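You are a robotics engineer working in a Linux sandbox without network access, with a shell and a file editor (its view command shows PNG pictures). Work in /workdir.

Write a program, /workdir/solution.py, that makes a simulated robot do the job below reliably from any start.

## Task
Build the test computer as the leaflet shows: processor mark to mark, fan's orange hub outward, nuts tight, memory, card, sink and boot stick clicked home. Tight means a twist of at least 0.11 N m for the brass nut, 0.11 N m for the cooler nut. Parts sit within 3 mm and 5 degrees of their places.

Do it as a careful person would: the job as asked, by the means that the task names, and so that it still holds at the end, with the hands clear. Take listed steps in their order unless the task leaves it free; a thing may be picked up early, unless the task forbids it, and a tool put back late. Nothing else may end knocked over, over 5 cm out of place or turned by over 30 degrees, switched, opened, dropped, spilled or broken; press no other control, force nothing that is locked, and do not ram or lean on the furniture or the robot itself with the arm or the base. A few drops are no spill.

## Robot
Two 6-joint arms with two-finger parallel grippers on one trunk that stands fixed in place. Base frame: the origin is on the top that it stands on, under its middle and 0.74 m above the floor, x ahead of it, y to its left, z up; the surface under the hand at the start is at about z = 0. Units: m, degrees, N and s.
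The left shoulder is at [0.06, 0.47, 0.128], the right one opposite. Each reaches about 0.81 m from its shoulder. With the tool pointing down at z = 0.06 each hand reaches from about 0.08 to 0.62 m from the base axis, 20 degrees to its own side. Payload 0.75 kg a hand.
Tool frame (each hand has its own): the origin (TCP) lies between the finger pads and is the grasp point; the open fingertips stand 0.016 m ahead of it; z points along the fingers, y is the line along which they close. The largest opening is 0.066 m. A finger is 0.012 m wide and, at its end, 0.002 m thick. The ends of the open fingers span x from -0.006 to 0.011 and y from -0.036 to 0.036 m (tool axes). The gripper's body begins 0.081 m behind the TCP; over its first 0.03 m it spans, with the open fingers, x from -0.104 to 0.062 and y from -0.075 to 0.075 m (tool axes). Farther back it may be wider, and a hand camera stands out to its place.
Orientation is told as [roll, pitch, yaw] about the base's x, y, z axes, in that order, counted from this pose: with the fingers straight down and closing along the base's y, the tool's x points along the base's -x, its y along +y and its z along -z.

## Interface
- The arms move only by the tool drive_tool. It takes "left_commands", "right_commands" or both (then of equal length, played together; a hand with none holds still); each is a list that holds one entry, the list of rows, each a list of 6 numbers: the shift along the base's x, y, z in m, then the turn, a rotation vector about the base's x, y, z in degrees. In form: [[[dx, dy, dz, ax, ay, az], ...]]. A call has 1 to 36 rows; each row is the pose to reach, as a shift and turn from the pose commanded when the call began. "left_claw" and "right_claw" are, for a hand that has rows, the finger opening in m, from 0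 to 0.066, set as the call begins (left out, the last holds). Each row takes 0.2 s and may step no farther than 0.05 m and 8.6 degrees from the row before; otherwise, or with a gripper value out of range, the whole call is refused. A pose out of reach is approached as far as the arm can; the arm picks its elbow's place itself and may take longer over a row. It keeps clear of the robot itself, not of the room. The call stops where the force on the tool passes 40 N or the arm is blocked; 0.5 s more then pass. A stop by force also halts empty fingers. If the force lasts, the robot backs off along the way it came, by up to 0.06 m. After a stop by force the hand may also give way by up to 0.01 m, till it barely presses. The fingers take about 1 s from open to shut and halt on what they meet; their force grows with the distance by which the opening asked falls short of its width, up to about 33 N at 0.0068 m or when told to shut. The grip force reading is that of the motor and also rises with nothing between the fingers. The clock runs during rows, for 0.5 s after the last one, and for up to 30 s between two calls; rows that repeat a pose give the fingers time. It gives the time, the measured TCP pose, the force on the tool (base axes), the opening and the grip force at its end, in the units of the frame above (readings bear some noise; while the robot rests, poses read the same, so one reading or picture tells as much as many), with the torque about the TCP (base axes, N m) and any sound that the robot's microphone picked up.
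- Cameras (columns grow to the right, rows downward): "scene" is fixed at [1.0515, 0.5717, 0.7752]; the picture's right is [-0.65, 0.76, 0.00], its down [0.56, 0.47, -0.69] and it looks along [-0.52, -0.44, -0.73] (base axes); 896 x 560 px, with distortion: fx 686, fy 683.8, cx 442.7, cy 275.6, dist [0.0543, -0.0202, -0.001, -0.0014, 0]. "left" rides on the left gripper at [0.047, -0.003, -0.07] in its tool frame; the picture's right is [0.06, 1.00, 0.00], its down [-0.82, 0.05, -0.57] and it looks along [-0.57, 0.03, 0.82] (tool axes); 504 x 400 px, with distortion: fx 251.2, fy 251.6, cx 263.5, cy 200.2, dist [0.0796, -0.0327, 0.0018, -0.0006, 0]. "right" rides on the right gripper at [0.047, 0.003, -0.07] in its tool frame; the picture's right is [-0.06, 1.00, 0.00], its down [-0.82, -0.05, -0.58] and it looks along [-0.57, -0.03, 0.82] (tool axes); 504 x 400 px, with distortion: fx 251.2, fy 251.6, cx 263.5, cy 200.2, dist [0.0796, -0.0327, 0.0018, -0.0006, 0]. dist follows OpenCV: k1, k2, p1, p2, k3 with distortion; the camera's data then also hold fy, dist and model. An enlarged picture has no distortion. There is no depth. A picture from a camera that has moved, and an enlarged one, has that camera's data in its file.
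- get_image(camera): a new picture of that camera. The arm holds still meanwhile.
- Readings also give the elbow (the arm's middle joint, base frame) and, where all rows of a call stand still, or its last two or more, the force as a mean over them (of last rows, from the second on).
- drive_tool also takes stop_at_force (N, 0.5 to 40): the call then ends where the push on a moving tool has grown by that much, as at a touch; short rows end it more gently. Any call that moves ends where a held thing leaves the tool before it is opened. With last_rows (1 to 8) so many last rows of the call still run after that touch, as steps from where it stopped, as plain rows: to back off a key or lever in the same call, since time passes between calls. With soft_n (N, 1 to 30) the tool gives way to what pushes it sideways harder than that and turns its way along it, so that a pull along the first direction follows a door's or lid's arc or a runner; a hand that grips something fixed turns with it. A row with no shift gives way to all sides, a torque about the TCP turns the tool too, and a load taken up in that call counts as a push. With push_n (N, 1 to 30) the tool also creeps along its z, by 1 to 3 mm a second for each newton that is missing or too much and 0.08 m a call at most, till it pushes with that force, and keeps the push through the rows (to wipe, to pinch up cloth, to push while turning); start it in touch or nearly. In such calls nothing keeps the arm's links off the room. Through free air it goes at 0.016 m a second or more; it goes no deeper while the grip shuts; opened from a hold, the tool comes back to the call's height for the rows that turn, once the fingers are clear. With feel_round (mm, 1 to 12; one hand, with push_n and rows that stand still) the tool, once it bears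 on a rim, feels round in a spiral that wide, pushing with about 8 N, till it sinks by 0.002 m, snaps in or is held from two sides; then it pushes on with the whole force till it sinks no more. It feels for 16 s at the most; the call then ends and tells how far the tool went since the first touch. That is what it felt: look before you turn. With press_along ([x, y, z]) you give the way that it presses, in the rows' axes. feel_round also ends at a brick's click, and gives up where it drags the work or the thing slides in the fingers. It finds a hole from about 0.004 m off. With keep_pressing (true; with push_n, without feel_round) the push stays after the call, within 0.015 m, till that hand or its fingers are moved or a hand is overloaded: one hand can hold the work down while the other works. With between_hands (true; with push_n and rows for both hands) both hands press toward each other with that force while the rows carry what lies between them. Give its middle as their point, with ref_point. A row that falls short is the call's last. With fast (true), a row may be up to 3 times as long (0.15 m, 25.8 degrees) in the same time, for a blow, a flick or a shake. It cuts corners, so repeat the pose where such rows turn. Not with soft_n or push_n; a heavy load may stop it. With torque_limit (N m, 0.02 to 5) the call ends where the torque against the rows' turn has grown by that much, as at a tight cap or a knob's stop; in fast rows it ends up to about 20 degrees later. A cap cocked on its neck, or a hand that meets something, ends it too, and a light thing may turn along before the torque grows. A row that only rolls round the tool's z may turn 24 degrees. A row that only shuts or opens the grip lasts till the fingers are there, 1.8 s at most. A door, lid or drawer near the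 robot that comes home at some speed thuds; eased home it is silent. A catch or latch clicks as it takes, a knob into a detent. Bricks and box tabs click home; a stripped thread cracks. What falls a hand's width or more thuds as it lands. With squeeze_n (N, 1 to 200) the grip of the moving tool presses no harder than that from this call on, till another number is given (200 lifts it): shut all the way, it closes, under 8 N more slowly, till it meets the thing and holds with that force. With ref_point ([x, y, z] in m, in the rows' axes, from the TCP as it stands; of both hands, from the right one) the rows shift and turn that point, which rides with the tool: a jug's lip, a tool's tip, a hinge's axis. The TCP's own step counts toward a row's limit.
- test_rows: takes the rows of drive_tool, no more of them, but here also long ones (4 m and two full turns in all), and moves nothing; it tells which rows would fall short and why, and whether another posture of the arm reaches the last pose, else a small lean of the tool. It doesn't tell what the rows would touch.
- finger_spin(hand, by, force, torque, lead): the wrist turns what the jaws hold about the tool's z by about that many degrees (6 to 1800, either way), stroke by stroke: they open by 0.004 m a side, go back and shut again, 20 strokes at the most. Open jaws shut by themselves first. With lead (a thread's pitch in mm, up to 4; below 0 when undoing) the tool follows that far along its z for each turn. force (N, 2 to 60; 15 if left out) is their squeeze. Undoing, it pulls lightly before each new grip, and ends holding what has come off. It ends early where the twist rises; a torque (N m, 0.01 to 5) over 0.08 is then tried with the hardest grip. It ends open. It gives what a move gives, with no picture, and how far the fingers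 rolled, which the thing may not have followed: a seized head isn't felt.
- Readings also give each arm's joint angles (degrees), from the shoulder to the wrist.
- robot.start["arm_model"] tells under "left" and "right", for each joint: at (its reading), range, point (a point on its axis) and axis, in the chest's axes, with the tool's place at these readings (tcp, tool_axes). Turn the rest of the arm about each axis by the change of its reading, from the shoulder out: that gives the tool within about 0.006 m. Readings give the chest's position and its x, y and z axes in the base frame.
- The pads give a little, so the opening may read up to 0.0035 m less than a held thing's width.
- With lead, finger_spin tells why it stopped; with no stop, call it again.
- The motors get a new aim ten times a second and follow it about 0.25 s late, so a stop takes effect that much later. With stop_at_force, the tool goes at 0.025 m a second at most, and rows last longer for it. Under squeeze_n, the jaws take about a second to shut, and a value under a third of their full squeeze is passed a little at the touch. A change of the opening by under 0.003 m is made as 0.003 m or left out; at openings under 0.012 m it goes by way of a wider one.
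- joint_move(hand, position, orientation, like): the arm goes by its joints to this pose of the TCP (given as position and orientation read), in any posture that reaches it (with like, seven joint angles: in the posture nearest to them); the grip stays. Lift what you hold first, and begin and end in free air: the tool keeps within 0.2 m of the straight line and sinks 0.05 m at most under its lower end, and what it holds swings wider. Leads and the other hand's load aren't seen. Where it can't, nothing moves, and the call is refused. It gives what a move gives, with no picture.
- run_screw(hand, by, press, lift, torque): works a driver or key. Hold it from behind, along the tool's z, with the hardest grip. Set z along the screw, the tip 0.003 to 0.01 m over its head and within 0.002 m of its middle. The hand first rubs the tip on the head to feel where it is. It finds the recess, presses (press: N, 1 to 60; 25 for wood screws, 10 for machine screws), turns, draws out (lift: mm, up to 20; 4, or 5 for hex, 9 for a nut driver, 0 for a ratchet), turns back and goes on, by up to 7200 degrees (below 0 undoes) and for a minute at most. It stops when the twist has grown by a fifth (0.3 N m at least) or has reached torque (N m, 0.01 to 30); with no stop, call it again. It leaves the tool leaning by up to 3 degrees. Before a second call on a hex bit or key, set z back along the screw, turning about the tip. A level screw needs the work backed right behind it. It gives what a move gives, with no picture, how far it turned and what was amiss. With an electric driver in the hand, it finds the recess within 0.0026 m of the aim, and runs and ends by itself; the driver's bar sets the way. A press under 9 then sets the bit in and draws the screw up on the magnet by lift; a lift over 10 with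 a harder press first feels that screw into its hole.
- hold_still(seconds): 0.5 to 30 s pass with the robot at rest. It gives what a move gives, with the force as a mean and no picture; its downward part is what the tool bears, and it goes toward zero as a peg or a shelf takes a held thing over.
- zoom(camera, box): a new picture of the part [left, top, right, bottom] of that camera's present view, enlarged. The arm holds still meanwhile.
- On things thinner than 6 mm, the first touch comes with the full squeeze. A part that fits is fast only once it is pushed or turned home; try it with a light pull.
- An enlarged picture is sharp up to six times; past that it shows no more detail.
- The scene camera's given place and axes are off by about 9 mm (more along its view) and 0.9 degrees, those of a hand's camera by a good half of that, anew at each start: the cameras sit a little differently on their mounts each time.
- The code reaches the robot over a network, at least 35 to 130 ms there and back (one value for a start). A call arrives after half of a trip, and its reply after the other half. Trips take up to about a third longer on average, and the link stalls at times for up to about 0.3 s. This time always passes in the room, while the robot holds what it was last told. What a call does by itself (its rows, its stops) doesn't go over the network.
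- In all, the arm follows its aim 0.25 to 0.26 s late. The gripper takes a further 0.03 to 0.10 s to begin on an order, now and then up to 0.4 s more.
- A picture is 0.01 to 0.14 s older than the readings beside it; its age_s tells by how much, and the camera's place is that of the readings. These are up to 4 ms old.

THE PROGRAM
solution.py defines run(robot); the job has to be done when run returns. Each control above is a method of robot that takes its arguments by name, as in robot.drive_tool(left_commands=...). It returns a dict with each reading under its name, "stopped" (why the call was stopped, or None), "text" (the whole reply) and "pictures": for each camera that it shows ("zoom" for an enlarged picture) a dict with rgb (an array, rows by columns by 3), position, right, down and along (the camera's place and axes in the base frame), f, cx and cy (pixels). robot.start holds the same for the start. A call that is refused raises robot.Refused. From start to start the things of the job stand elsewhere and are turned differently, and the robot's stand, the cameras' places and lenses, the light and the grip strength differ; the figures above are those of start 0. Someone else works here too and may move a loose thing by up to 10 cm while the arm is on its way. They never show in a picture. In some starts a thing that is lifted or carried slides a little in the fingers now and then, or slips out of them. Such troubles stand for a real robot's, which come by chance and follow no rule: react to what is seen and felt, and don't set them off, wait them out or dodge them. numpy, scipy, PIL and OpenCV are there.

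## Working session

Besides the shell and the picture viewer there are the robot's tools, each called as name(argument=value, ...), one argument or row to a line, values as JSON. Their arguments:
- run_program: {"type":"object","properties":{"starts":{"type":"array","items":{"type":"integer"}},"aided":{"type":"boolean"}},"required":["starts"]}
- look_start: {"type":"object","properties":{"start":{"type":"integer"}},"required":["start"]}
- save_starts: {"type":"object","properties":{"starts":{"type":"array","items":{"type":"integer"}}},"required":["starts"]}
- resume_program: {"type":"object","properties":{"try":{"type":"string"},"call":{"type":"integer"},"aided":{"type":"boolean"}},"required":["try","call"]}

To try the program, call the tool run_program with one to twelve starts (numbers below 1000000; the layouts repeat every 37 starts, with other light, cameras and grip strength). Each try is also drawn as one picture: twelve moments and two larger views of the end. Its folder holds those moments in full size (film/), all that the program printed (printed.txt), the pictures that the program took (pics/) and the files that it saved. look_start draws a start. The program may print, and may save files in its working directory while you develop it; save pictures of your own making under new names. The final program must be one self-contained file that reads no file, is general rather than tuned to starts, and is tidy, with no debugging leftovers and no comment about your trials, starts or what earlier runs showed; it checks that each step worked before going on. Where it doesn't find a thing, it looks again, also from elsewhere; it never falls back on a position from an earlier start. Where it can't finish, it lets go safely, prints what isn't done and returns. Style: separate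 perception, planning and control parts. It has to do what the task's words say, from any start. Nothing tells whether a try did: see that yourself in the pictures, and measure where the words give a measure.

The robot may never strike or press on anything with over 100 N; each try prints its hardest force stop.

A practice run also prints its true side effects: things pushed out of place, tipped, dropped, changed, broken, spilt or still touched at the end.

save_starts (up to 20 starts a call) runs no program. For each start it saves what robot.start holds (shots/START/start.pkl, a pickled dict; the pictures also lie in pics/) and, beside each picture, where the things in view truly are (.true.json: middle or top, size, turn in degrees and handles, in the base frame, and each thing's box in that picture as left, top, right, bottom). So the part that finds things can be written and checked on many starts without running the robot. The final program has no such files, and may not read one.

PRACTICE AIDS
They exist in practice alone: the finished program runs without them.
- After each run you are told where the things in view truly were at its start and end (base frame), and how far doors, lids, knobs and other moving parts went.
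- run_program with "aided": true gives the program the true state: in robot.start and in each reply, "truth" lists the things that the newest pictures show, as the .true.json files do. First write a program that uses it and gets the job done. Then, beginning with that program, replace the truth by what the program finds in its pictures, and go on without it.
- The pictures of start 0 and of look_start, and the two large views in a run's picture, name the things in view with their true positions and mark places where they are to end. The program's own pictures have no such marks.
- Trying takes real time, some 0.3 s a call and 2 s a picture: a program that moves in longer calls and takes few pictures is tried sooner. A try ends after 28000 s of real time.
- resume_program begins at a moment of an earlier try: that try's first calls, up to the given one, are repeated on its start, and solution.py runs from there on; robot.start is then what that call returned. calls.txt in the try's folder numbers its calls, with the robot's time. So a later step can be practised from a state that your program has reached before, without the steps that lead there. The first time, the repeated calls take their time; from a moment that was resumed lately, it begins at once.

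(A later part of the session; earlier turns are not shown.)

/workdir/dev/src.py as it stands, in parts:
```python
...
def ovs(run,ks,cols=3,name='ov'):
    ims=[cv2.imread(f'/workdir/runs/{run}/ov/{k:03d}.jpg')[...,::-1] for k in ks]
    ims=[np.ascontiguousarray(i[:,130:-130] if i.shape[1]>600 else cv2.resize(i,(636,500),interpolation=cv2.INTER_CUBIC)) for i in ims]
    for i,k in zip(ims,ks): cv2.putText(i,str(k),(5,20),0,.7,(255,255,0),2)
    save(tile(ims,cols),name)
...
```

View /workdir/pics/t.png

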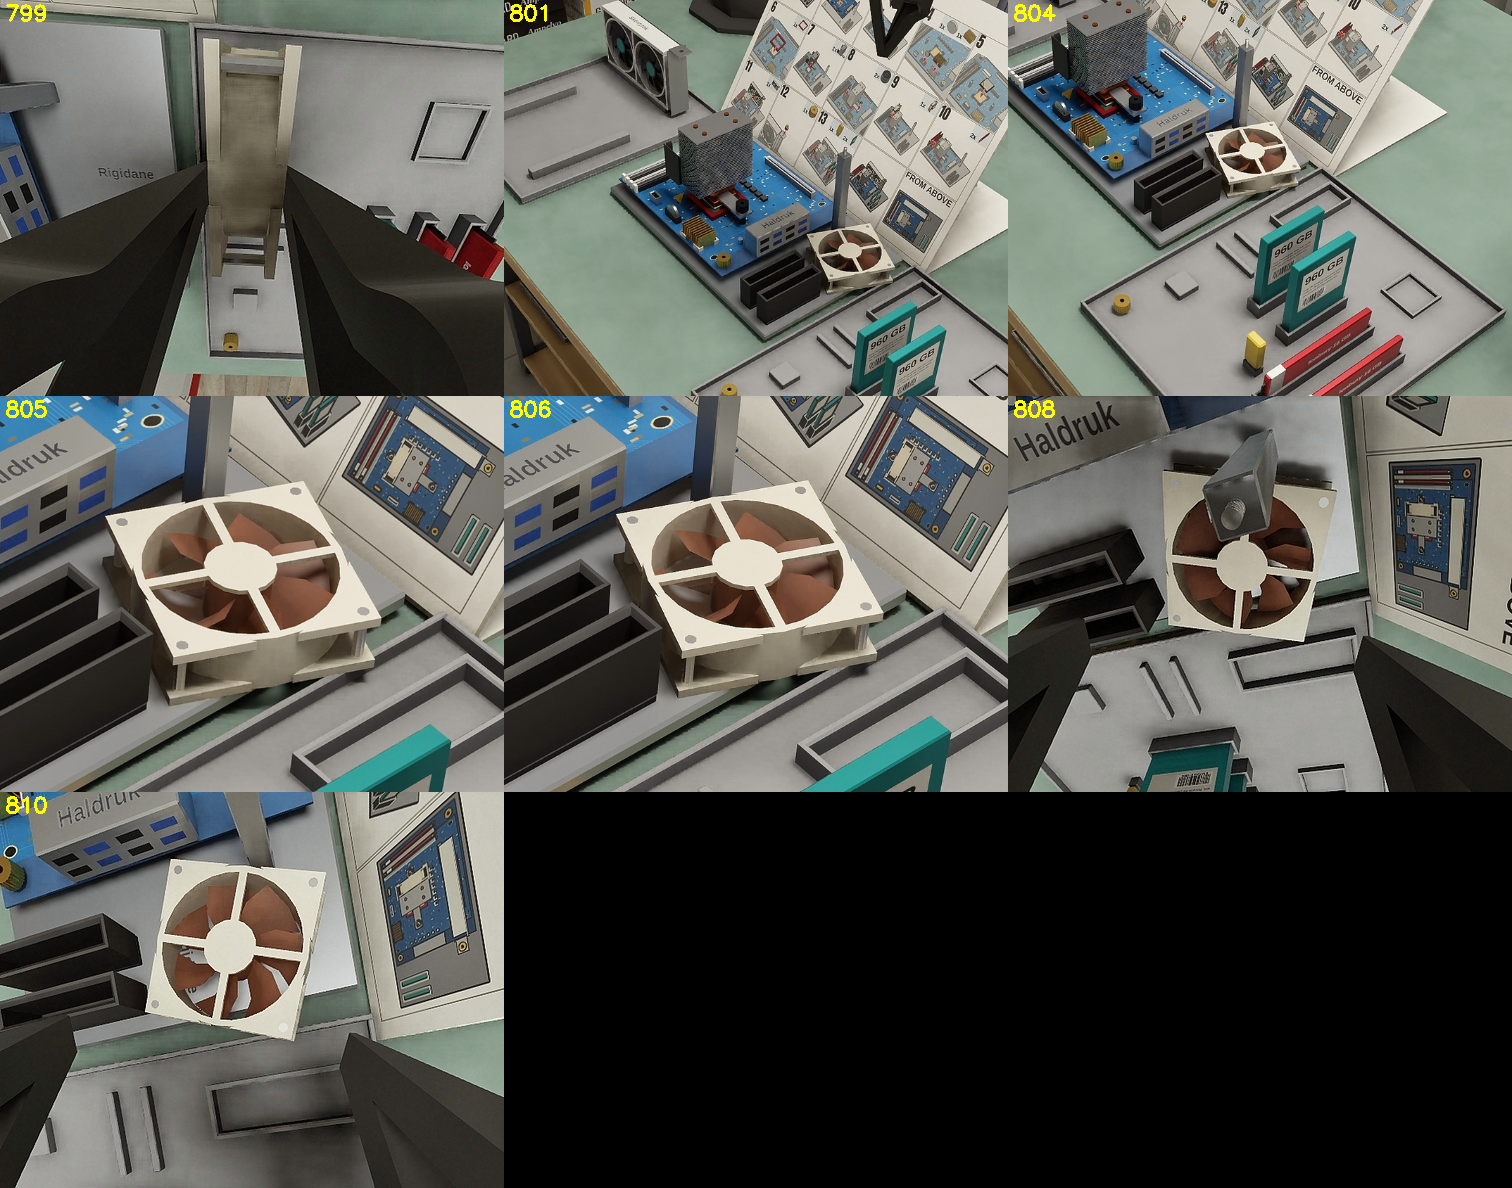

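```bash
cd /workdir; for r in 016_start154 017_start191 018_start227 020_start23 016_start148; do echo "== $r"; grep -E -A14 "TROUBLE Dropped" runs/$r/log.txt | grep -v -E '#|guess|crept|lower|at grasp' | sed -e 's/  */ /g' | cut -c1-130 | head -12;  grep -E "locate|SWING|swung" runs/$r/log.txt | sed -e 's/  */ /g'| cut -c1-150 | head; done; echo; grep -h -E "SWING|swung" runs/01[5-8]*/log.txt | sed -e 's/  */ /g' | cut -c1-170 | head -30; for b in 014 015 016 017 018 019 020; do echo -n "$b: $(grep -l 'grip fan' runs/${b}_*/log.txt | wc -l) "; done
```

```text
== 016_start154
[998 1766] TROUBLE Dropped('it slipped out of the right hand') 
[1012 1789] locate fan 10 0.7 1.06 3 [-94. 55. 26.1 0.9 0.7 90.1]
== 017_start191
[226 264] TROUBLE Dropped('it slipped out of the right hand') 
[238 285] locate fan 13 0.76 1.2 3 [-81.6 27.3 25.7 -0.1 -0. -88.6]
== 018_start227
[180 238] TROUBLE Dropped('it slipped out of the left hand') 
[181 239] STOPPED stopped in row 1 (left hand): the held thing left the tool; the commanded pose is now the measured one
[181 239] TEXT stopped in row 1 (left hand): the held thing left the tool; the commanded pose is now the measured one
[192 260] locate slim drive 11 0.84 0.79 3 [ 10.1 300.9 4.7 -0.1 -0.2 0.4]
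== 020_start23
[67 92] TROUBLE Dropped('it slipped out of the right hand') 
--
[514 843] TROUBLE Dropped('it slipped out of the right hand') 
[78 127] locate main board 13 0.6 0.37 3 [ 61.2 -241.8 20.4 -3.4 -0.1 -0.7]
[524 892] locate tower cooler 13 0.62 0.84 3 [-82. -30.1 71.6 54.6 77.5 -70.7]
== 016_start148
[546 861] TROUBLE Dropped('it slipped out of the left hand') 
--
[718 1110] TROUBLE Dropped('it slipped out of the right hand') 
[346 513] locate brass nut 13 0.92 1.83 3 [46.2 45.1 29.1 0.2 -0.5 -1.2]
[565 886] locate processor 7 0.79 -0.05 3 [ 77. 235.3 11.7 0.1 -0. 1.5]
[731 1156] locate tower cooler 13 0.7 1.29 3 [-89.2 -36.8 26.1 1.8 2.1 93.5]
[1022 1669] locate cooler nut 5 0.83 -0.17 2 [ -5.6 -109.4 47.3 -0. -0.1 30.6]
[1052 1748] locate cooler nut 8 0.78 -0.07 2 [ -5.9 -109.5 47.4 -0.3 0. 45. ]
[1084 1838] locate cooler nut 9 0.8 -0.12 2 [ -5.8 -109.5 47.4 -0.4 -0.1 30.4]
[1116 1929] locate cooler nut 11 0.8 -0.16 2 [ -5.8 -109.6 47.5 -0.2 -0.1 30. ]
[1149 2018] locate cooler nut 13 0.81 -0.32 2 [ -6. -109.8 47.4 -0.1 -0.5 -60. ]
[1182 2109] locate cooler nut 13 0.8 -0.23 2 [ -5.9 -109.8 47.5 -0.5 -0.1 30.1]
[1216 2206] locate cooler nut 13 0.81 -0.15 2 [ -6. -109.8 47.5 -0.2 -0. 30.2]

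[165 305] SWING right 4.39 [-226.2 -350.9 28.2 -1.1 80.6 0.8] [-224.1 -451.2 88.4 72.9 63.2 63.2] [ 0.16 -0. -0.99] [ 0.15 0.64 -0.76]
[176 355] swung [-0.36 -0.32 -0.66] [ 4.82 -2.57 1.1 ] 0.0
[201 472] SWING right 3.98 [-115. -332.8 46.4 136.6 1.1 -115.9] [-117.3 -214. 87.1 73.9 -61.5 -61.5] [ 0.12 0.61 -0.78] [ 0.13 -0.03 -0.99]
[212 524] swung [-0.66 0.36 0.22] [ 3.69 1.32 -0.6 ] 1.8
[194 358] SWING left 6.99 [-242.3 269.8 11.8 48.5 94.6 94.2] [-259. 257.8 -0.7 -0.3 0.1 125.4] [-0.58 -0.41 -0.71] [-0.58 -0.41 -0.71]
[203 400] swung [0.13 0.64 0.91] [-2.51 1.39 0.4 ] 0.0
[213 415] SWING left 15.41 [-247.9 266. 11.4 48.2 94.4 94.3] [-166.3 324.8 79.1 82.3 159.6 -0.3] [ 0.67 0.48 -0.57] [ 0.67 0.48 -0.57]
[221 465] swung [-0.01 0.87 -0.18] [-0.6 1.4 2.2] 0.0
[241 535] SWING left 6.98 [-177.2 316.1 12.1 82.3 -42.9 -42.4] [-259.5 258.3 79.6 159.7 -82.7 0.5] [-0.58 -0.41 -0.71] [-0.58 -0.41 -0.71]
[247 576] swung [ 0.03 -0.46 -0.2 ] [-3.02 2.88 0.81] 0.0
[257 590] SWING left 15.29 [-248.4 266. 11.5 48.2 94.2 94.4] [-166.7 324.7 79.3 82.4 159.7 -0.3] [ 0.67 0.47 -0.57] [ 0.67 0.47 -0.57]
[264 640] swung [-1.23 0.39 0.45] [0.39 2.4 1.4 ] 0.0
[274 652] SWING left 6.98 [-178.2 315.8 12. 82.4 -42.7 -42.5] [-260.3 257.8 79.4 159.9 -82.5 0.2] [-0.58 -0.41 -0.71] [-0.58 -0.41 -0.71]
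[280 699] swung [0.27 0.06 0.22] [ 6.02 -3.16 -1.01] 0.0
[290 713] SWING left 15.39 [-248.6 265.2 11.4 47.9 94.6 94.6] [-167.4 324.5 79.1 81.7 160. -0.3] [ 0.66 0.48 -0.57] [ 0.66 0.48 -0.57]
[298 763] swung [-0.53 -0.69 0.41] [0.19 2.5 2.4 ] 0.0
[308 775] SWING left 15.35 [-178.6 315.5 12.2 82.4 -42.4 -42. ] [-161.9 327.5 -0.4 -0.1 -0.3 -54.1] [ 0.57 0.41 -0.71] [ 0.57 0.41 -0.71]
[162 326] SWING right 3.62 [-151.9 -396.4 30.2 -126.4 1. 127. ] [-150. -286.6 80.5 68.7 -70.2 -70.2] [ 0.01 0.71 -0.71] [-0.01 -0.17 -0.98]
[173 380] swung [-1.28 -0.91 0.16] [ 0.6 -0.2 1.2] 2.0
[1139 1961] SWING right 4.22 [-114.7 -331.3 47.3 136.5 1.2 -116. ] [-117.1 -212.4 88.2 73.9 -61.6 -61.6] [ 0.12 0.61 -0.78] [ 0.13 -0.03 -0.99]
[1150 1982] swung [0.74 1.43 2.25] [-0.3 -3.09 -6.9 ] 2.0
014: 3 015: 2 016: 11 017: 4 018: 0 019: 1 020: 12 
```

```bash
cd /workdir; sed -n '/^.110[0-9] /,/^.1125 /p' runs/020_start24/log.txt | grep -v guess | sed -e 's/  */ /g' | cut -c1-150 | head -40; grep SURVEY runs/020_start24/log.txt | cut -c1-300; sed -n 250,557p src/c_vision.py
```

```text
[1102 1696] crept 0.97
[1102 1696] #412 left trays: ok s=0.72 n=653 z=1.6 [-0.2 0.4 -0.1] [0. 0.2 0.1]
[1102 1696] #413 left brass nut: NO s=0.07 n=27 z=0.0 [-0. -0. -0.] [0. 0. 0.]
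[1103 1696] crept 0.78
[1103 1696] #414 left trays: ok s=0.72 n=652 z=1.3 [ 0.1 -0.1 -0. ] [-0. -0.1 0. ]
[1103 1696] #415 left brass nut: NO s=0.24 n=18 z=2.4 [-3.9 -6.2 -0.2] [ 1.1 -1. 0.2]
[1104 1696] #416 scene trays: NO s=0.36 n=326 z=1.0 [-0.1 -0. -0. ] [-0. -0. 0.]
[1104 1696] #417 scene brass nut: NO s=0.16 n=15 z=0.1 [-0. -0. 0.] [ 0. -0. 0.]
[1105 1696] #418 scene trays: NO s=0.36 n=326 z=1.0 [-0.1 -0. -0. ] [-0. -0. 0.]
[1105 1696] #419 scene brass nut: NO s=0.30 n=12 z=0.2 [-0.1 -0.2 0.1] [ 0.9 -0.2 0. ]
brass nut on the post: the brass nut isn't where it was
[1105 1696] TROUBLE Missing("the brass nut isn't where it was") 
[1107 1699] #420 scene frame: ok s=0.69 n=368 z=0.2 [-0. -0.1 0. ] [-0. 0. 0.1]
[1109 1704] #421 scene trays: ok s=0.67 n=458 z=0.8 [-0. 0.1 0.1] [0. 0. 0.]
[1110 1704] #422 scene brass nut: NO s=0.40 n=43 z=0.7 [ 0.3 0.5 -0.1] [0. 0.3 1.9]
[1111 1704] #423 scene brass nut: NO s=0.32 n=70 z=0.9 [ 0. -1. 0.1] [-0.1 0.3 -2.4]
[1112 1704] #424 scene brass nut: NO s=0.42 n=62 z=0.5 [-0.2 -0. -0. ] [ 0.6 0.9 -1.5]
[1114 1712] #425 left trays: ok s=0.76 n=389 z=0.6 [-0. -0.3 -0. ] [-0. 0.1 0. ]
[1115 1712] crept 0.75
[1115 1712] #426 left brass nut: ok s=0.73 n=175 z=1.2 [-0.3 0.2 1.1] [-0.1 -0.5 -2.9]
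[1116 1712] #427 scene trays: NO s=0.35 n=558 z=1.4 [-0.1 -0. 0. ] [ 0. -0. 0.]
[1116 1712] #428 scene frame: ok s=0.91 n=246 z=1.6 [ 0.6 0.6 -0. ] [-0. 0. -0.1]
[1118 1719] #429 left trays: ok s=0.83 n=354 z=1.4 [-0.5 0.4 -0.7] [ 0. -0. 0.1]
[1118 1719] #430 left frame: NO s=0.00 n=0 z=0.0 [0. 0. 0.] [0. 0. 0.]
[1120 1726] #431 left trays: ok s=0.91 n=512 z=1.0 [0. 0.2 0.2] [-0.1 -0. 0. ]
[1120 1726] #432 left frame: NO s=0.00 n=0 z=0.0 [0. 0. 0.] [0. 0. 0.]
[1120 1726] locate brass nut 13 0.81 1.79 3 [127.5 283.7 3.7 -0.1 0.1 -3.2]
[1120 1726] ROUTE brass nut [('l', 2, 15), ('l', 2, 15)] False
[1122 1740] #433 left trays: ok s=0.87 n=111 z=0.4 [0.2 0. 0. ] [-0. -0. 0.]
[1122 1740] #434 left brass nut: ok s=0.85 n=166 z=0.7 [ 0.1 -0.5 0.7] [ 0.2 0.1 -0.1]
[1126 1744] at grasp 0.61 False [-0.24 0.18 0.1 ] [ 1.5 -1.4 -0.2]
[1127 1745] grip brass nut 14.8 15.7 33.0
[1129 1746] #435 left brass nut: ok s=0.83 n=162 z=0.9 [ 0.2 -0. -0.4] [ 0.6 -0.7 -0.3]
[1129 1746] taken [-0.5 -0.5 -4.2] 14.8 [-0.1 0.2 0.3 -0.8 -1.1 0.5]
[1131 1750] #436 left main board: ok s=0.60 n=133 z=0.8 [-0.2 0.1 -0.1] [ 0.1 -0.1 0.2]
[1131 1750] #437 left frame: ok s=0.78 n=313 z=1.3 [0. 0.2 0.1] [-0.1 0.1 -0.1]
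[1131 1750] #438 left brass nut: ok s=0.71 n=150 z=0.6 [ 0.1 -0.1 -0.1] [ 0.3 0.3 -0.1]
[1132 1750] #439 scene main board: ok s=0.65 n=412 z=1.4 [-0.1 -0.4 0. ] [-0. 0.1 0. ]
[1132 1750] #440 scene frame: ok s=0.59 n=392 z=1.5 [ 0.1 -0.1 -0.3] [-0.1 -0.1 -0. ]
[1132 1750] #441 scene brass nut: NO s=0.00 n=0 z=0.0 [0. 0. 0.] [0. 0. 0.]
[47 60] SURVEY [('brass nut', array([146.2, 295.4,   4.2,   0. ,   0. ,  -3.7])), ('brass nut', array([146.5, 258.1,   3.8,   0.1,   0. ,  -4.8])), ('brass nut', array([114.8, 343.6,   4.2,   0. ,  -0. ,   0.7])), ('cooler nut', array([146.5, 332.4,   3.7,   0.1,   0. ,  -5.7])), ('cooler nut', arra
    centre: np.ndarray
    information: np.ndarray
    support: float
    count: int
    surprise: float

    @property
    def change(self):
        return motion(self.step, self.centre)


def edge_scores(view, edges, steps, centre, blur):
    """For each trial step: the summed strength of the picture's edges under the moved outline."""
    turns = Rotation.from_rotvec(steps[:, 3:]).as_matrix()
    to_camera = view.pose[:3, :3].T
    origin = (centre + steps[:, :3] - view.pose[:3, 3]) @ to_camera.T
    local = (to_camera @ turns).astype(np.float32) @ (edges.points - centre).T.astype(np.float32)
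    local += origin[:, :, None]
    scale = view.f / np.maximum(local[:, 2], NEAR)
    u, v = local[:, 0] * scale + np.float32(view.centre[0]), local[:, 1] * scale + np.float32(view.centre[1])
    normals = image_normals(view, edges.points, edges.tangents)[1].astype(np.float32)
    across, down = (cv2.remap(image, u.astype(np.float32), v.astype(np.float32), cv2.INTER_LINEAR)
                    for image in view.gradients(blur))
    changes = across * normals[:, :1] + down * normals[:, 1:]
    lengthwise = np.abs(across * normals[:, 1:] - down * normals[:, :1]).sum(axis=2).T
    strength = np.maximum(edge_strength(changes.transpose(1, 0, 2), edges.steps.astype(np.float32)) - 0.3 * lengthwise, 0)
    return (strength / (strength + 0.25)).sum(axis=0)


def search(view, edges, centre, prior, random, tries=1200, keep=30):
    """The likeliest steps within the prior, found by narrowing a cloud of trial steps on ever sharper pictures."""
    if len(edges.points) < 6:
        return np.zeros((1, 6))
    rows = motion_rows(view, edges.points, image_normals(view, edges.points, edges.tangents)[1], centre)
    root = np.linalg.cholesky(prior)
    sizes, axes = np.linalg.eigh((rows @ root).T @ (rows @ root) / len(rows))
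    pixels, basis = np.sqrt(np.maximum(sizes, 1e-9)), root @ axes
    if pixels.max() < 1.0:
        return np.zeros((1, 6))
    blur = max(1.0, np.round(np.prod(np.sort(np.maximum(pixels, 1))[-3:]) ** (1 / 3) / 3))
    cloud = random.normal(size=(2 * tries, 6)) * np.where(pixels > blur / 2, 1.15, 0.3)
    cloud[0] = 0
    for _ in range(12):
        scores = edge_scores(view, edges, cloud @ basis.T, centre, blur) / len(rows)
        best = cloud[np.argsort(-(scores - 0.002 * (cloud ** 2).sum(axis=1)))]
        best = distinct(best[:8 * keep], pixels, 0.8 * blur)[:keep]
        if blur <= 1 and len(cloud) < tries:
            break
        jitter = np.minimum(0.6 * blur / pixels, 0.5)
        blur = max(1.0, np.floor(blur / 1.4))
        parents = best[(random.random(tries // 2) ** 2 * len(best)).astype(int)]
        cloud = np.concatenate([best, parents + random.normal(size=parents.shape) * jitter])
    return distinct(best, pixels, 4)[:3] @ basis.T


def distinct(ranked, scales, distance):
    """The ranked points without those that lie close to a better one."""
    close = np.linalg.norm((ranked[:, None] - ranked[None]) * scales, axis=2) < distance
    kept = []
    for index in range(len(ranked)):
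        if not close[index, kept].any():
            kept.append(index)
    return ranked[kept]


def polish(view, trace, centre, prior, step, reaches=(4, 3, 3, 2, 2)):
    """Least squares of the distances between the model's edges and the picture's, under the prior."""
    firmness = np.linalg.inv(prior)
    for stage, reach in enumerate(reaches):
        if stage in (0, 2):
            drawn = motion(step, centre)
            edges = trace(drawn, 3, 450)
            if len(edges.points) < 6:
                return Fit(np.zeros(6), centre, np.zeros((6, 6)), 0.0, 0, 0.0)
        change = motion(step, centre) @ inverse(drawn)
        points = carry(change, edges.points)
        pixels, normals, depth = image_normals(view, points, edges.tangents @ change[:3, :3].T)
        offsets, strength = nearby_edges(view, pixels, normals, edges.steps, int(reach) + 1, 0.8)
        strength = strength / (strength + 0.12) * (strength > 0.025)
        pick = np.arange(len(points)), (strength * np.exp(-2 * (offsets / reach) ** 2)).argmax(axis=1)
        miss = offsets[pick]
        weight = strength[pick] / (1 + (miss / (0.25 * reach)) ** 2) ** 2 / (0.4 * reach) ** 2
        rows = motion_rows(view, points, normals, centre + step[:3])
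        information = rows.T @ (rows * weight[:, None])
        step = step + np.linalg.solve(information + firmness, rows.T @ (weight * miss) - firmness @ step)
    tolerance = np.clip(0.18 * MM * view.f / depth, 0.8, 1.2)
    support = (np.minimum(strength[pick] / 0.4, 1) * np.exp(-0.5 * (miss / tolerance) ** 2)).mean()
    return Fit(step, centre, information, support, len(points), np.sqrt(step @ firmness @ step))


def best_fit(fits):
    most = max(found.count for found in fits) + 1
    return max(fits, key=lambda found: found.support * (found.count / most) ** 0.3 - 0.004 * found.surprise ** 2)


def fit(view, trace, centre, prior, effort=1):
    """The rigid correction that makes a traced outline agree best with the view; more effort for wide priors."""
    random = np.random.default_rng(0)
    edges = trace(at(), 5, 260)
    steps = [step for _ in range(effort) for step in search(view, edges, centre, prior, random)]
    best = best_fit([polish(view, trace, centre, prior, step) for step in steps])
    if effort > 1:
        steps = search(view, trace(best.change, 5, 260), centre + best.step[:3], prior / 9, random)
        best = best_fit([best] + [polish(view, trace, centre, prior, best.step + step) for step in steps])
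    return best


@dataclass
class Sighting:
    """A pose, the doubt left, and how well the edges, the colours and how many of the views bear it out."""
    place: np.ndarray
    doubt: np.ndarray
    support: float
    colours: float
    witnesses: int

    @property
    def merit(self):
        return self.support + 0.12 * self.colours


def fit_in_all(sights, shape, place, prior):
    """Fit a shape in several views in turn, twice over."""
    def fit_in(sight, doubt, effort):
        centre = carry(place, (shape.low + shape.high) / 2)
        return fit(sight.view, tracer(sight.view, [(shape, place)], sight.bodies), centre, doubt + spread(0.7, 0.3), effort)

    for doubt, effort in ((prior, 2), (prior / 4, 1)):
        for sight in sights:
            found = fit_in(sight, doubt, effort)
            if found.count >= 25 and found.support > 0.35:
                place = found.change @ place
                doubt = np.linalg.inv(np.linalg.inv(doubt) + np.linalg.solve(np.eye(6) + found.information @ spread(1, 1.5),
                                                                             found.information))
    fits = [fit_in(sight, spread(0.3, 0.3), 1) for sight in sights]
    note("all", dd(at(), place), [(round(found.support, 2), found.count) for found in fits]) if DEBUG else None
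    weights = np.sqrt([found.count for found in fits]) + 1e-6
    colours = [sight.score(shape, place[:3, :3], place[None, :3, 3])[0] for sight in sights]
    return Sighting(place, doubt, np.average([found.support for found in fits], weights=weights),
                    np.average(colours, weights=weights), sum(found.count >= 25 and found.support > 0.42 for found in fits))


def likeness(tones, expected, light, hue):
    """The log-likelihood of tones where others are expected, with some scatter in lightness and in hue. Shadows darken."""
    miss = tones - expected
    level = miss.mean(axis=-1)
    tint = ((miss - level[..., None]) ** 2).sum(axis=-1)
    level = level / (light + 0.07 * (level < 0))
    return -8 * np.log1p(level ** 2 / 15) - 3 * np.log1p(tint / hue ** 2 / 4) - np.log(light * hue ** 2)


class Clues:
    """What a view shows beyond the bodies that are known to be in it."""
    STEP = 3

    def __init__(self, view, bodies):
        self.view, self.bodies, self._favours = view, bodies, {}
        self.tones = view.tones(1.0)[::self.STEP, ::self.STEP]
        size = self.tones.shape[:2]
        self.pixels = np.indices(size)[::-1].reshape(2, -1).T * float(self.STEP)
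        hits = cast(view, self.pixels, bodies)
        met = np.isfinite(hits.depth)
        misses = self.tones.reshape(-1, 3) - tone(hits.shaded())
        self.balance = np.median(misses[met], axis=0) if met.any() else np.zeros(3)
        model = np.c_[tone(hits.shaded()) + self.balance, np.full((len(met), 2), (0.4, 0.12))]
        surfaces = np.unique(hits.colour @ [1, 256, 65536] + 0.5 * (hits.normal[:, 2] > 0.7), return_inverse=True)[1]
        for surface in np.flatnonzero(np.bincount(surfaces) > 300):
            chosen = surfaces == surface
            usual = np.median(misses[chosen], axis=0)
            rest = misses[chosen] - usual
            model[chosen, :3] += usual - self.balance
            model[chosen, 3] = 0.05 + 1.5 * np.median(np.abs(rest.mean(axis=1)))
            model[chosen, 4] = 0.035 + 1.5 * np.median(rest.std(axis=1))
        model = model.reshape(*size, 5).astype(np.float32)
        shifted = (np.roll(model, way, (0, 1)) for way in ((0, 0), (1, 0), (-1, 0), (0, 1), (0, -1)))
        self.known = np.max([likeness(self.tones, each[..., :3], each[..., 3], each[..., 4]) for each in shifted], axis=0)
        self.known[~met.reshape(size)] = 4
        self.depth = hits.depth.reshape(size)

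    def explain(self, body):
        """Leave what a body shows to it alone."""
        depth = cast(self.view, self.pixels, [body]).depth.reshape(self.depth.shape)
        self.known[depth < self.depth + MM] = np.inf
        self.depth, self._favours = np.minimum(self.depth, depth), {}

    def suits(self, tones, colours):
        expected = tone(0.88 * np.asarray(colours))
        return likeness(tones, expected + self.balance, 0.33, 0.045 + 0.4 * expected.std(axis=-1))

    def favour(self, colour):
        """How much better each pixel suits a colour, with or without glare, than what is known to be there."""
        if colour not in self._favours:
            glaring = 0.25 * np.array(colour) + 200 if colour in SHINY else np.array(colour) + 35
            suits = np.maximum(self.suits(self.tones, colour), self.suits(self.tones, glaring) - 0.5)
            self._favours[colour] = np.clip(suits - self.known, -2.5, 2.5)
        return self._favours[colour]

    def _cells(self, pixels):
        column, row = np.moveaxis(np.round(np.clip(pixels, 0, self.view.size - self.STEP) / self.STEP).astype(int), -1, 0)
        return row, column

    def stirred(self, shape, points, width):
        """Those of some points round which, within a width, a shape's colours show, the most distinct patches first."""
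        pixels, depth = self.view.project(points)
        favour = np.max([self.favour(colour) for colour in set(map(tuple, shape.colours))], axis=0)
        sums = cv2.integral((favour > 0.5).astype(np.uint8))

        def share(half):
            reach = (half * self.view.f / np.maximum(depth, 0.05))[:, None]
            (top, left), (bottom, right) = self._cells(pixels - reach), self._cells(pixels + reach)
            return (sums[bottom, right] - sums[top, right] - sums[bottom, left] + sums[top, left]) / (2 * reach[:, 0] / self.STEP) ** 2

        inner = share(0.5 * width)
        chosen = np.flatnonzero((depth > NEAR) & (inner > 0.12))
        return chosen[np.argsort((share(1.5 * width) - inner)[chosen])]

    def contest(self, shape, places):
        """How well each of some poses of a shape suits the view, summed over the pixels where their colours differ."""
        hits = [cast(self.view, self.pixels, [(shape, place)]) for place in places]
        colours = np.array([hit.colour for hit in hits])
        telling = np.all([hit.depth < self.depth.ravel() for hit in hits], axis=0) & (np.ptp(colours, axis=0).max(axis=1) > 50)
        suits = self.suits(self.tones.reshape(-1, 3)[telling], colours[:, telling])
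        return np.clip(suits - suits.mean(axis=0), -1, 1).sum(axis=1), telling.sum()

    def score(self, shape, axes, positions, contrast=0.0):
        """How well the view bears out a shape with these axes at each of some positions, and nothing like it round it.
        With contrast it counts for the shape if what is round it is quite unlike it."""
        points, normals, owners = shape.patches
        facing = np.maximum(unit(self.view.pose[:3, 3] - positions) @ (normals @ axes.T).T, 0)
        shown = facing.max(axis=0) > 0.1
        pixels, depth = self.view.project(positions[:, None] + points[shown] @ axes.T)
        cells = self._cells(pixels)
        weights = facing[:, shown] * (self.view.inside(pixels) & (depth > NEAR) & (depth < self.depth[cells] + 4 * MM))
        colours, which = np.unique(shape.colours[owners[shown]], axis=0, return_inverse=True)
        favours = np.array([self.favour(tuple(colour)) for colour in colours])
        scores = (favours[(which.ravel(), *cells)] * weights).sum(axis=1) / np.sqrt(weights.sum(axis=1) * facing.sum(axis=1) + 1e-6)
        good = np.flatnonzero(scores > 0.2)
        if len(good):
            ways = np.array([rot(Z * turn)[0, :2] for turn in np.arange(0, 360, 22.5) * DEG])
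            rim = np.take_along_axis(pixels[good], (pixels[good] @ ways.T).argmax(axis=1)[..., None], axis=1)
            ring = rim + ways * (2 * self.STEP + 0.08 * np.ptp(rim, axis=1).max(axis=1))[:, None, None]
            around = favours.max(axis=0)[self._cells(ring)]
            scores[good] -= np.maximum(around, 0).mean(axis=1) * np.minimum(scores[good] / 2, 1)
            scores[good] += contrast * np.clip(-around, 0, 1.5).mean(axis=1)
        return scores


class Relief:
    """The height of some bodies over the table."""
    CELL = 2 * MM

    def __init__(self, bodies, low, high):
        self.low = low
        self.heights = np.zeros(((high - low) / self.CELL).astype(int)[::-1] + 1, np.float32)
        solids = [carry(place, solid.corners * MM) for shape, place in bodies for solid in shape.solids]
        for corners in sorted(solids, key=lambda corners: corners[:, 2].max()):
            plan = cv2.convexHull(np.round((corners[:, :2] - low) / self.CELL).astype(np.int32))
            cv2.fillConvexPoly(self.heights, plan, float(corners[:, 2].max()))

    def under(self, points):
        cells = np.clip(np.round((points[..., :2] - self.low) / self.CELL), 0, np.array(self.heights.shape[::-1]) - 1).astype(int)
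        return self.heights[cells[..., 1], cells[..., 0]]


def resting(relief, shape, axes, spots, tilts):
    """How a shape comes to rest over each of some spots: for each tilt, its axes, its positions and whether they are uneven."""
    middle = (shape.low + shape.high) / 2
    points = np.concatenate([shape.patches[0], shape.skin[::len(shape.skin) // 60 + 1]]) - middle
    turned = [rot(tilt) @ axes for tilt in tilts]
    levels, uneven = [], []
    for each in turned:
        offsets = points @ each.T
        grounds = relief.under(spots[:, None] + 0.85 * offsets[:, :2])
        levels.append((grounds - offsets[:, 2]).max(axis=1))
        uneven.append(np.ptp(grounds, axis=1) > 2 * MM)
    lowest = np.argmin(np.array(levels) + 0.004 * np.linalg.norm(tilts, axis=1)[:, None], axis=0)
    for index in np.unique(np.r_[0, lowest]):
        chosen = (lowest == index) | (index == 0)
        yield turned[index], np.c_[spots, levels[index]][chosen] - turned[index] @ middle, uneven[index][chosen]


def landings(relief, shape, place):
    """Where a shape may end that falls straight down: on the highest things under it, or past them."""
    points = carry(place, shape.skin)
    drops = np.maximum(points[:, 2] - relief.under(points), 0)
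    steps = np.unique(np.round(np.percentile(drops, (0, 1, 8)) / (3 * MM)))
    return [shift(-Z * step * 3 * MM) @ place for step in steps[steps > 0]]


def likely_places(clues, relief, shape, attitudes, tilts, spots, count):
    """The poses that the clues bear out best, among those of a shape resting at some spots in some attitudes."""
    middle, size = (shape.low + shape.high) / 2, np.linalg.norm(shape.high - shape.low)
    stirred = clues.stirred(shape, np.c_[spots, relief.under(spots) + 0.25 * size], 0.5 * size)
    spots, found = spots[stirred[:500 if len(tilts) > 1 and size < 0.04 else 2000]], []
    for attitude in attitudes if len(spots) else []:
        for axes, positions, uneven in resting(relief, shape, attitude, spots, tilts):
            scores = clues.score(shape, axes, positions, 0.7) - 0.4 * uneven - 9 * (positions[:, 2] > 0.15)
            found += [(scores[index], pose(axes, positions[index])) for index in np.argsort(-scores)[:20 * count]
                      if scores[index] > 0.4]
    found.sort(key=lambda entry: -entry[0])
    kept = []
    for _, place in found:
        if len(kept) == count:
            break
        if all(np.linalg.norm(carry(place, middle) - carry(other, middle)) > 0.3 * size
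               or np.trace(place[:3, :3].T @ other[:3, :3]) < 2.6 for other in kept):
            kept.append(place)
    return kept
```

```bash
cd /workdir; ls runs/020_start29 runs/020_start29/pics | head -20; sed -n '940,946p' runs/020_start29/calls.txt | cut -c1-250; grep -n -E "#[0-9]+ right main board" runs/020_start23/log.txt | sed -n '/\[9[4-7][0-9] /p' | head -4 | cut -c1-100; cat > /tmp/v.py <<'EOF'
from src import *
ovs('020_start29',[326,327,329,330,331,333],3,'t')
EOF
./py /tmp/v.py
```

```text
runs/020_start29:
calls.txt
film
film.png
log.pkl
log.txt
ov
pics
printed.txt
solution.py

runs/020_start29/pics:
000_left.json
000_left.png
000_right.json
000_right.png
000_scene.json
000_scene.png
002_scene.json
002_scene.png
940 1524.8 s drive_tool
941 1526.2 s drive_tool
942 1526.4 s zoom
943 1530.9 s drive_tool
944 1539.1 s drive_tool
945 1541.3 s drive_tool
946 1541.4 s zoom
844:[956 1692]    #357 right main board: NO s=0.39 n=167 z=0.3 [-0.1 -0.  -0.1] [ 0.  -0.   0.1]
849:[959 1694]    #361 right main board: NO s=0.40 n=178 z=0.8 [-0.4 -0.1 -0.4] [-0.  0.  0.]
857:[965 1698]    #365 right main board: NO s=0.37 n=191 z=0.7 [-0.4 -0.2 -0.2] [ 0. -0.  0.]
867:[972 1704]    #369 right main board: NO s=0.34 n=186 z=0.8 [ 0.1  0.3 -0.4] [0. 0. 0.]
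```

View /workdir/pics/t.png

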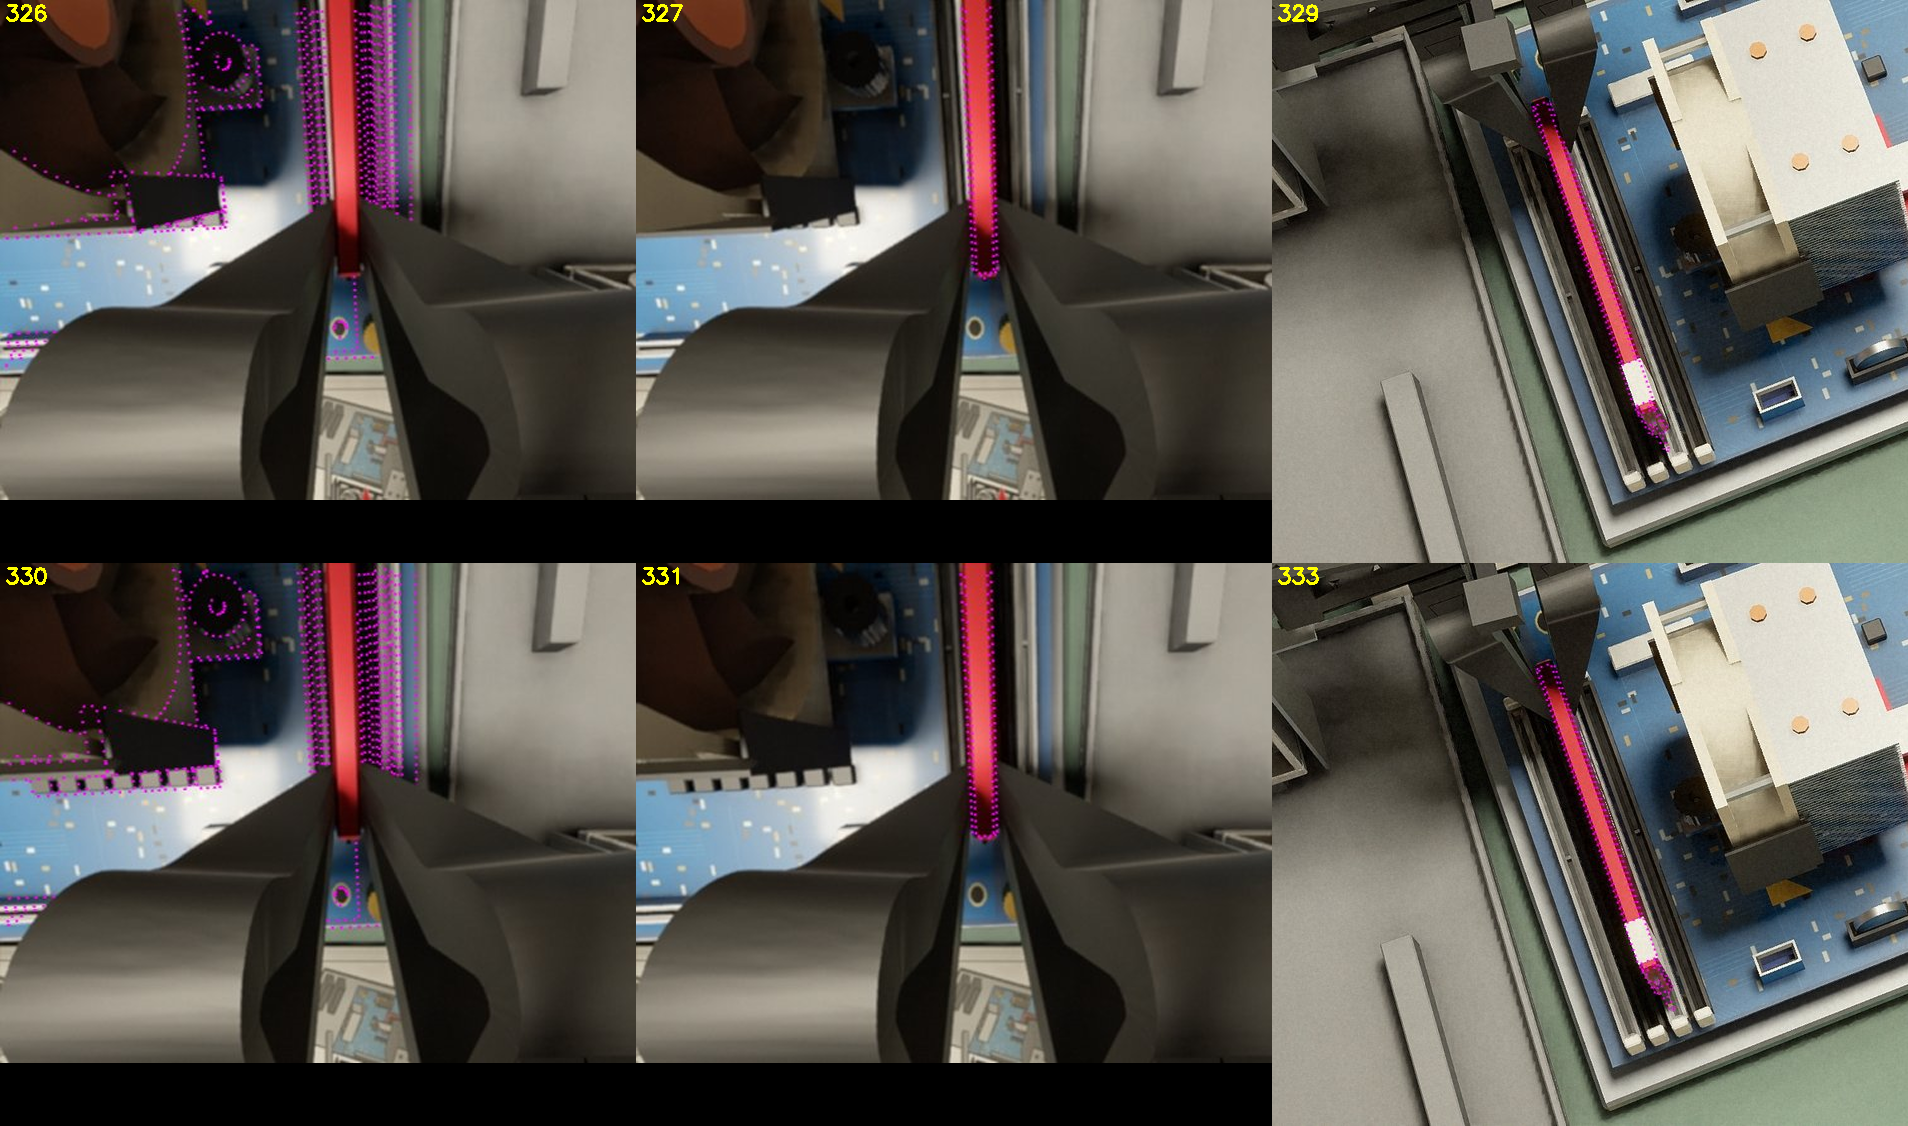

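```bash
cd /workdir; sed -n 1,135p src/e_estimate.py; sed -n 130,248p src/c_vision.py
```

```text
# ======================================================================================
# Perception: one joint estimate of where the arms, the cameras and the things truly are
# ======================================================================================


class Node:
    """A pose relative to a parent. Its error is a shift and a turn in its own axes."""

    def __init__(self, parent, local):
        self.parent, self.local, self.errors = parent, local, None

    @property
    def pose(self):
        return self.local if self.parent is None else self.parent.pose @ self.local

    def lineage(self):
        return [self] + (self.parent.lineage() if self.parent else [])

    def effect(self, centre):
        """The shift at centre and the turn that each of its six errors causes."""
        place = self.pose
        axes = place[:3, :3]
        return np.block([[axes, np.cross(axes.T, centre - place[:3, 3]).T], [np.zeros((3, 3)), axes]])

    def correct(self, step):
        self.local = self.local @ pose(rot(step[3:]), step[:3])


class Linkage(Node):
    """An arm from the shoulder to the tool. Its errors are the offsets of the joints' readings."""

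    def __init__(self, parent):
        super().__init__(parent, at())
        self.joints, self.offsets = np.zeros(6), np.zeros(6)

    def effect(self, centre):
        base = self.parent.pose
        return np.kron(np.eye(2), base[:3, :3]) @ self.posture.jacobian(carry(inverse(base), centre))

    def correct(self, step):
        self.offsets = self.offsets + step
        self.place(self.joints)

    def place(self, joints):
        self.joints, self.posture = joints, posture(joints + self.offsets)
        self.local = self.posture.tool


class Thing(Node):
    def __init__(self, name, shape, parent, local, kind=None):
        super().__init__(parent, local)
        self.name, self.shape, self.kind = name, shape, kind
        self.known, self.moved, self.holder, self.haunts = True, False, None, []

    @property
    def body(self):
        return self.shape, self.pose

    @property
    def middle(self):
        return carry(self.pose, (self.shape.low + self.shape.high) / 2)


class Estimate:
    """A Kalman filter over the errors of a tree of nodes."""

    def __init__(self):
        self.nodes, self.covariance = [], np.zeros((0, 0))

    def add(self, node, doubt):
        node.errors = slice(len(self.covariance), len(self.covariance) + 6)
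        self.nodes.append(node)
        self.covariance = np.pad(self.covariance, (0, 6))
        self.loosen(node, doubt)
        return node

    def loosen(self, node, doubt):
        self.covariance[node.errors, node.errors] += doubt

    def fade(self, node, share):
        self.covariance[node.errors] *= share
        self.covariance[:, node.errors] *= share

    def attach(self, node, parent, local, doubt):
        node.parent, node.local = parent, local
        self.fade(node, 0)
        self.loosen(node, doubt)

    def rows(self, node, reference, centre):
        rows = np.zeros((6, len(self.covariance)))
        for sign, end in ((1, node), (-1, reference)):
            for link in end.lineage():
                rows[:, link.errors] += sign * link.effect(centre)
        return rows

    def doubt(self, node, reference, centre):
        """The covariance of one node's pose as seen from another."""
        rows = self.rows(node, reference, centre)
        return rows @ self.covariance @ rows.T + spread(0.02, 0.01)

    def update(self, node, reference, found):
        """Take in a fit of node that was made, under the present doubt, in pictures from reference."""
        rows = self.rows(node, reference, found.centre)
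        cross = self.covariance @ rows.T
        prior = rows @ cross + spread(0.02, 0.01)
        information = np.linalg.solve(np.eye(6) + found.information @ spread(0.1, 0.06), found.information)
        errors = cross @ np.linalg.solve(prior, found.step)
        self.covariance -= cross @ np.linalg.solve(np.eye(6) + information @ prior, information) @ cross.T
        self.covariance = (self.covariance + self.covariance.T) / 2
        for each in self.nodes:
            each.correct(errors[each.errors])


def restated(doubt, axes, centre=np.zeros(3)):
    """A covariance about centre and along axes, both given in a node's frame, as one of the node's errors."""
    change = np.block([[axes, np.cross(axes.T, -centre).T], [np.zeros((3, 3)), axes]])
    return change @ doubt @ change.T


class Arm:
    """What is believed about one arm, its hand and its camera."""
    WOBBLE, CREEP = spread(0.7, 0.15), spread(0.35, 0.06)

    def __init__(self, name, estimate, stand, start):
        self.name, self.estimate, self.side = name, estimate, SIDES[name]
        self.nominal = shift(SHOULDER * [1, self.side, 1])
        self.shoulder = estimate.add(Node(stand, self.nominal), spread((3, 3, 1.5), (0.2, 0.2, 0.1)))
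        self.linkage = estimate.add(Linkage(self.shoulder), np.diag(np.radians([1.2, 0.5, 0.6, 3, 1.3, 2.7]) ** 2))
        self.tool = estimate.add(Node(self.linkage, at()), self.WOBBLE)
        self.mount = inverse(read_tool(start, name)) @ camera_pose(start["pictures"][name])
        self.camera = estimate.add(Node(self.tool, self.mount), spread((4, 4, 6.5), 0.4))
        self.opening, self.tried = WIDEST, []
        self.first_reading, self.skew, self.skew_doubt = read_tool(start, name), np.zeros(6), spread(0.6, 0.1)
        self.read(start)

    steps: np.ndarray


def image_normals(view, points, tangents):
    pixels, depth = view.project(points)
    along = unit(view.project(points + 1e-4 * tangents)[0] - pixels)
    return pixels, along[:, ::-1] * [1, -1], depth


def outline(view, bodies, others, spacing, gap=1.5, limit=900):
    """Edge points of bodies, about spacing pixels apart, that neither they nor others hide."""
    eye = view.pose[:3, 3]
    found = []
    for index, (shape, place) in enumerate(bodies):
        ends = carry(place, shape.edge_ends)
        normals = shape.edge_normals @ place[:3, :3].T
        facing = np.einsum("ijk,ik->ij", normals, eye - ends[:, 0]) > 0
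        sharp = (normals[:, 0] * normals[:, 1]).sum(axis=1) < 0.85
        pixels, depth = view.project(ends)
        wanted = np.where(sharp, facing.any(axis=1), facing[:, 0] != facing[:, 1]) & (depth.max(axis=1) > NEAR)
        wanted &= (depth.min(axis=1) < NEAR) | ((pixels.max(axis=1) > 0) & (pixels.min(axis=1) < view.size)).all(axis=1)
        span = ends[:, 1] - ends[:, 0]
        sight = unit(ends.mean(axis=1) - eye)
        length = np.linalg.norm(np.cross(span, sight), axis=1) * view.f / np.maximum(depth.mean(axis=1), 0.06)
        scatter = (np.arange(len(length)) * 0.618) % 1
        counts = np.where(wanted & (length > 0.5), np.floor(length / spacing + scatter), 0).astype(int)
        edge, rank = ranges(counts)
        points = ends[edge, 0] + span[edge] * ((rank + 0.5) / counts[edge])[:, None]
        found.append((points, unit(span[edge]), np.full(len(edge), index)))
    points, tangents, body = (np.concatenate(column) for column in zip(*found))
    pixels, normals, depth = image_normals(view, points, tangents)
    keep = np.flatnonzero(view.inside(pixels, 4) & (depth > NEAR))
    if len(keep) > 2 * limit:
        keep = keep[np.linspace(0, len(keep) - 1, 2 * limit).astype(int)]
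    count = len(keep)
    sides = np.concatenate([pixels[keep] - gap * normals[keep], pixels[keep] + gap * normals[keep]])
    hits = cast(view, sides, bodies + others)
    met = np.isfinite(hits.depth)
    spots = eye + view.rays(sides) * np.where(met, hits.depth, 0)[:, None]
    own = np.tile(points[keep], (2, 1))
    on_face = met & (np.abs(((spots - own) * hits.normal).sum(axis=1)) < 0.15 * MM)
    on_face &= (np.linalg.norm(spots - own, axis=1) < 12 * gap * np.tile(depth[keep], 2) / view.f)
    on_face &= hits.body == np.tile(body[keep], 2)
    hidden = ~on_face & (hits.depth < np.tile(depth[keep], 2) - 0.5 * MM - 4 * gap * np.tile(depth[keep], 2) / view.f)
    first, second = slice(0, count), slice(count, None)
    colours = tone(hits.shaded())
    steps = np.where((met[first] & met[second])[:, None], colours[second] - colours[first], 0)
    flat = ((hits.normal[first] * hits.normal[second]).sum(axis=1) > 0.9) & (np.abs(steps).max(axis=1) < 0.03)
    flat &= np.abs(((spots[first] - spots[second]) * hits.normal[first]).sum(axis=1)) < 2 * MM
    good = (on_face[first] | on_face[second]) & ~hidden[first] & ~hidden[second] & ~flat
    return Outline(points[keep[good]], tangents[keep[good]], steps[good])


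def edge_strength(changes, steps):
    """How well changes of tone (..., points, offsets, 3) suit the steps that the model expects."""
    size = np.linalg.norm(changes, axis=-1)
    expected = np.linalg.norm(steps, axis=-1)[:, None]
    agreement = np.einsum("...ijk,ik->...ij", changes, unit(steps)) / (size + 1e-6)
    certainty = np.clip((expected - 0.35) / 0.7, 0, 1)
    return size * (1 - certainty + certainty * np.clip(0.4 + agreement, 0, 1))


def nearby_edges(view, pixels, normals, steps, reach, blur):
    """Edges along each normal within reach: their offsets and strengths (zero where there is none)."""
    offsets = np.arange(-reach - 2, reach + 3) * max(1.0, blur * 0.75)
    line = pixels[:, None] + offsets[None, :, None] * normals[:, None]
    side = 1.5 * blur * normals[:, None, ::-1] * [1, -1]
    image = view.tones(blur)
    profile = sample(image, line) + sample(image, line + side) + sample(image, line - side)
    strength = edge_strength((profile[:, 2:] - profile[:, :-2]) / 3, steps)
    before, middle, after = strength[:, :-2], strength[:, 1:-1], strength[:, 2:]
    peak = (middle > before) & (middle >= after)
    fraction = np.where(peak, 0.5 * (before - after) / np.minimum(before - 2 * middle + after, -1e-9), 0)
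    return offsets[2:-2] + fraction * (offsets[1] - offsets[0]), np.where(peak, middle, 0)


def motion_rows(view, points, normals, centre):
    """Pixels that each point moves along its normal for a shift and a turn about centre."""
    pixels, depth = view.project(points)
    pull = np.c_[normals, -(normals * view.slopes(pixels)).sum(axis=1)] * (view.f / depth)[:, None]
    pull = pull @ view.pose[:3, :3].T
    return np.c_[pull, np.cross(points - centre, pull)]


def spread(shifts, turns):
    """Covariance of a pose from standard deviations in millimetres and degrees."""
    return np.diag(np.r_[np.broadcast_to(shifts, 3) * MM, np.broadcast_to(turns, 3) * DEG] ** 2) + 1e-14 * np.eye(6)


def motion(step, centre):
    return shift(step[:3]) @ turn_about(step[3:], centre)


def tracer(view, bodies, others):
    """A function that draws the outline of bodies after a change of their pose."""
    return lambda change, spacing, limit: outline(view, [(shape, change @ place) for shape, place in bodies],
                                                  others, spacing, limit=limit)


def finger_tracer(view, tool, opening):
    """The same for the edges along which the dark fingers stand out in their own camera's picture."""
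    shares = np.linspace(0.04, 0.96, 24)[:, None, None]
    ends = np.concatenate([FINGER_EDGES * [1, side, 1] + Y * side * opening / 2 for side in (1, -1)])
    inner = np.repeat([[0.002, side * (opening / 2 + 0.005), -0.005] for side in (1, -1)], len(FINGER_EDGES), axis=0)

    def trace(change, spacing, limit):
        place = change @ tool
        points = carry(place, ends[:, 0] + shares * (ends[:, 1] - ends[:, 0])).reshape(-1, 3)
        tangents = np.tile(unit(ends[:, 1] - ends[:, 0]) @ place[:3, :3].T, (len(shares), 1))
        pixels, normals, depth = image_normals(view, points, tangents)
        inward = ((view.project(carry(place, np.tile(inner, (len(shares), 1))))[0] - pixels) * normals).sum(axis=1)
        seen = view.inside(pixels, 6) & (depth > NEAR)
        return Outline(points[seen], tangents[seen], -np.sign(inward[seen, None]) * np.ones(3))
    return trace


@dataclass
class Fit:
    """A rigid correction about a centre, how sure it is, and how well the pictures bear it out."""
```

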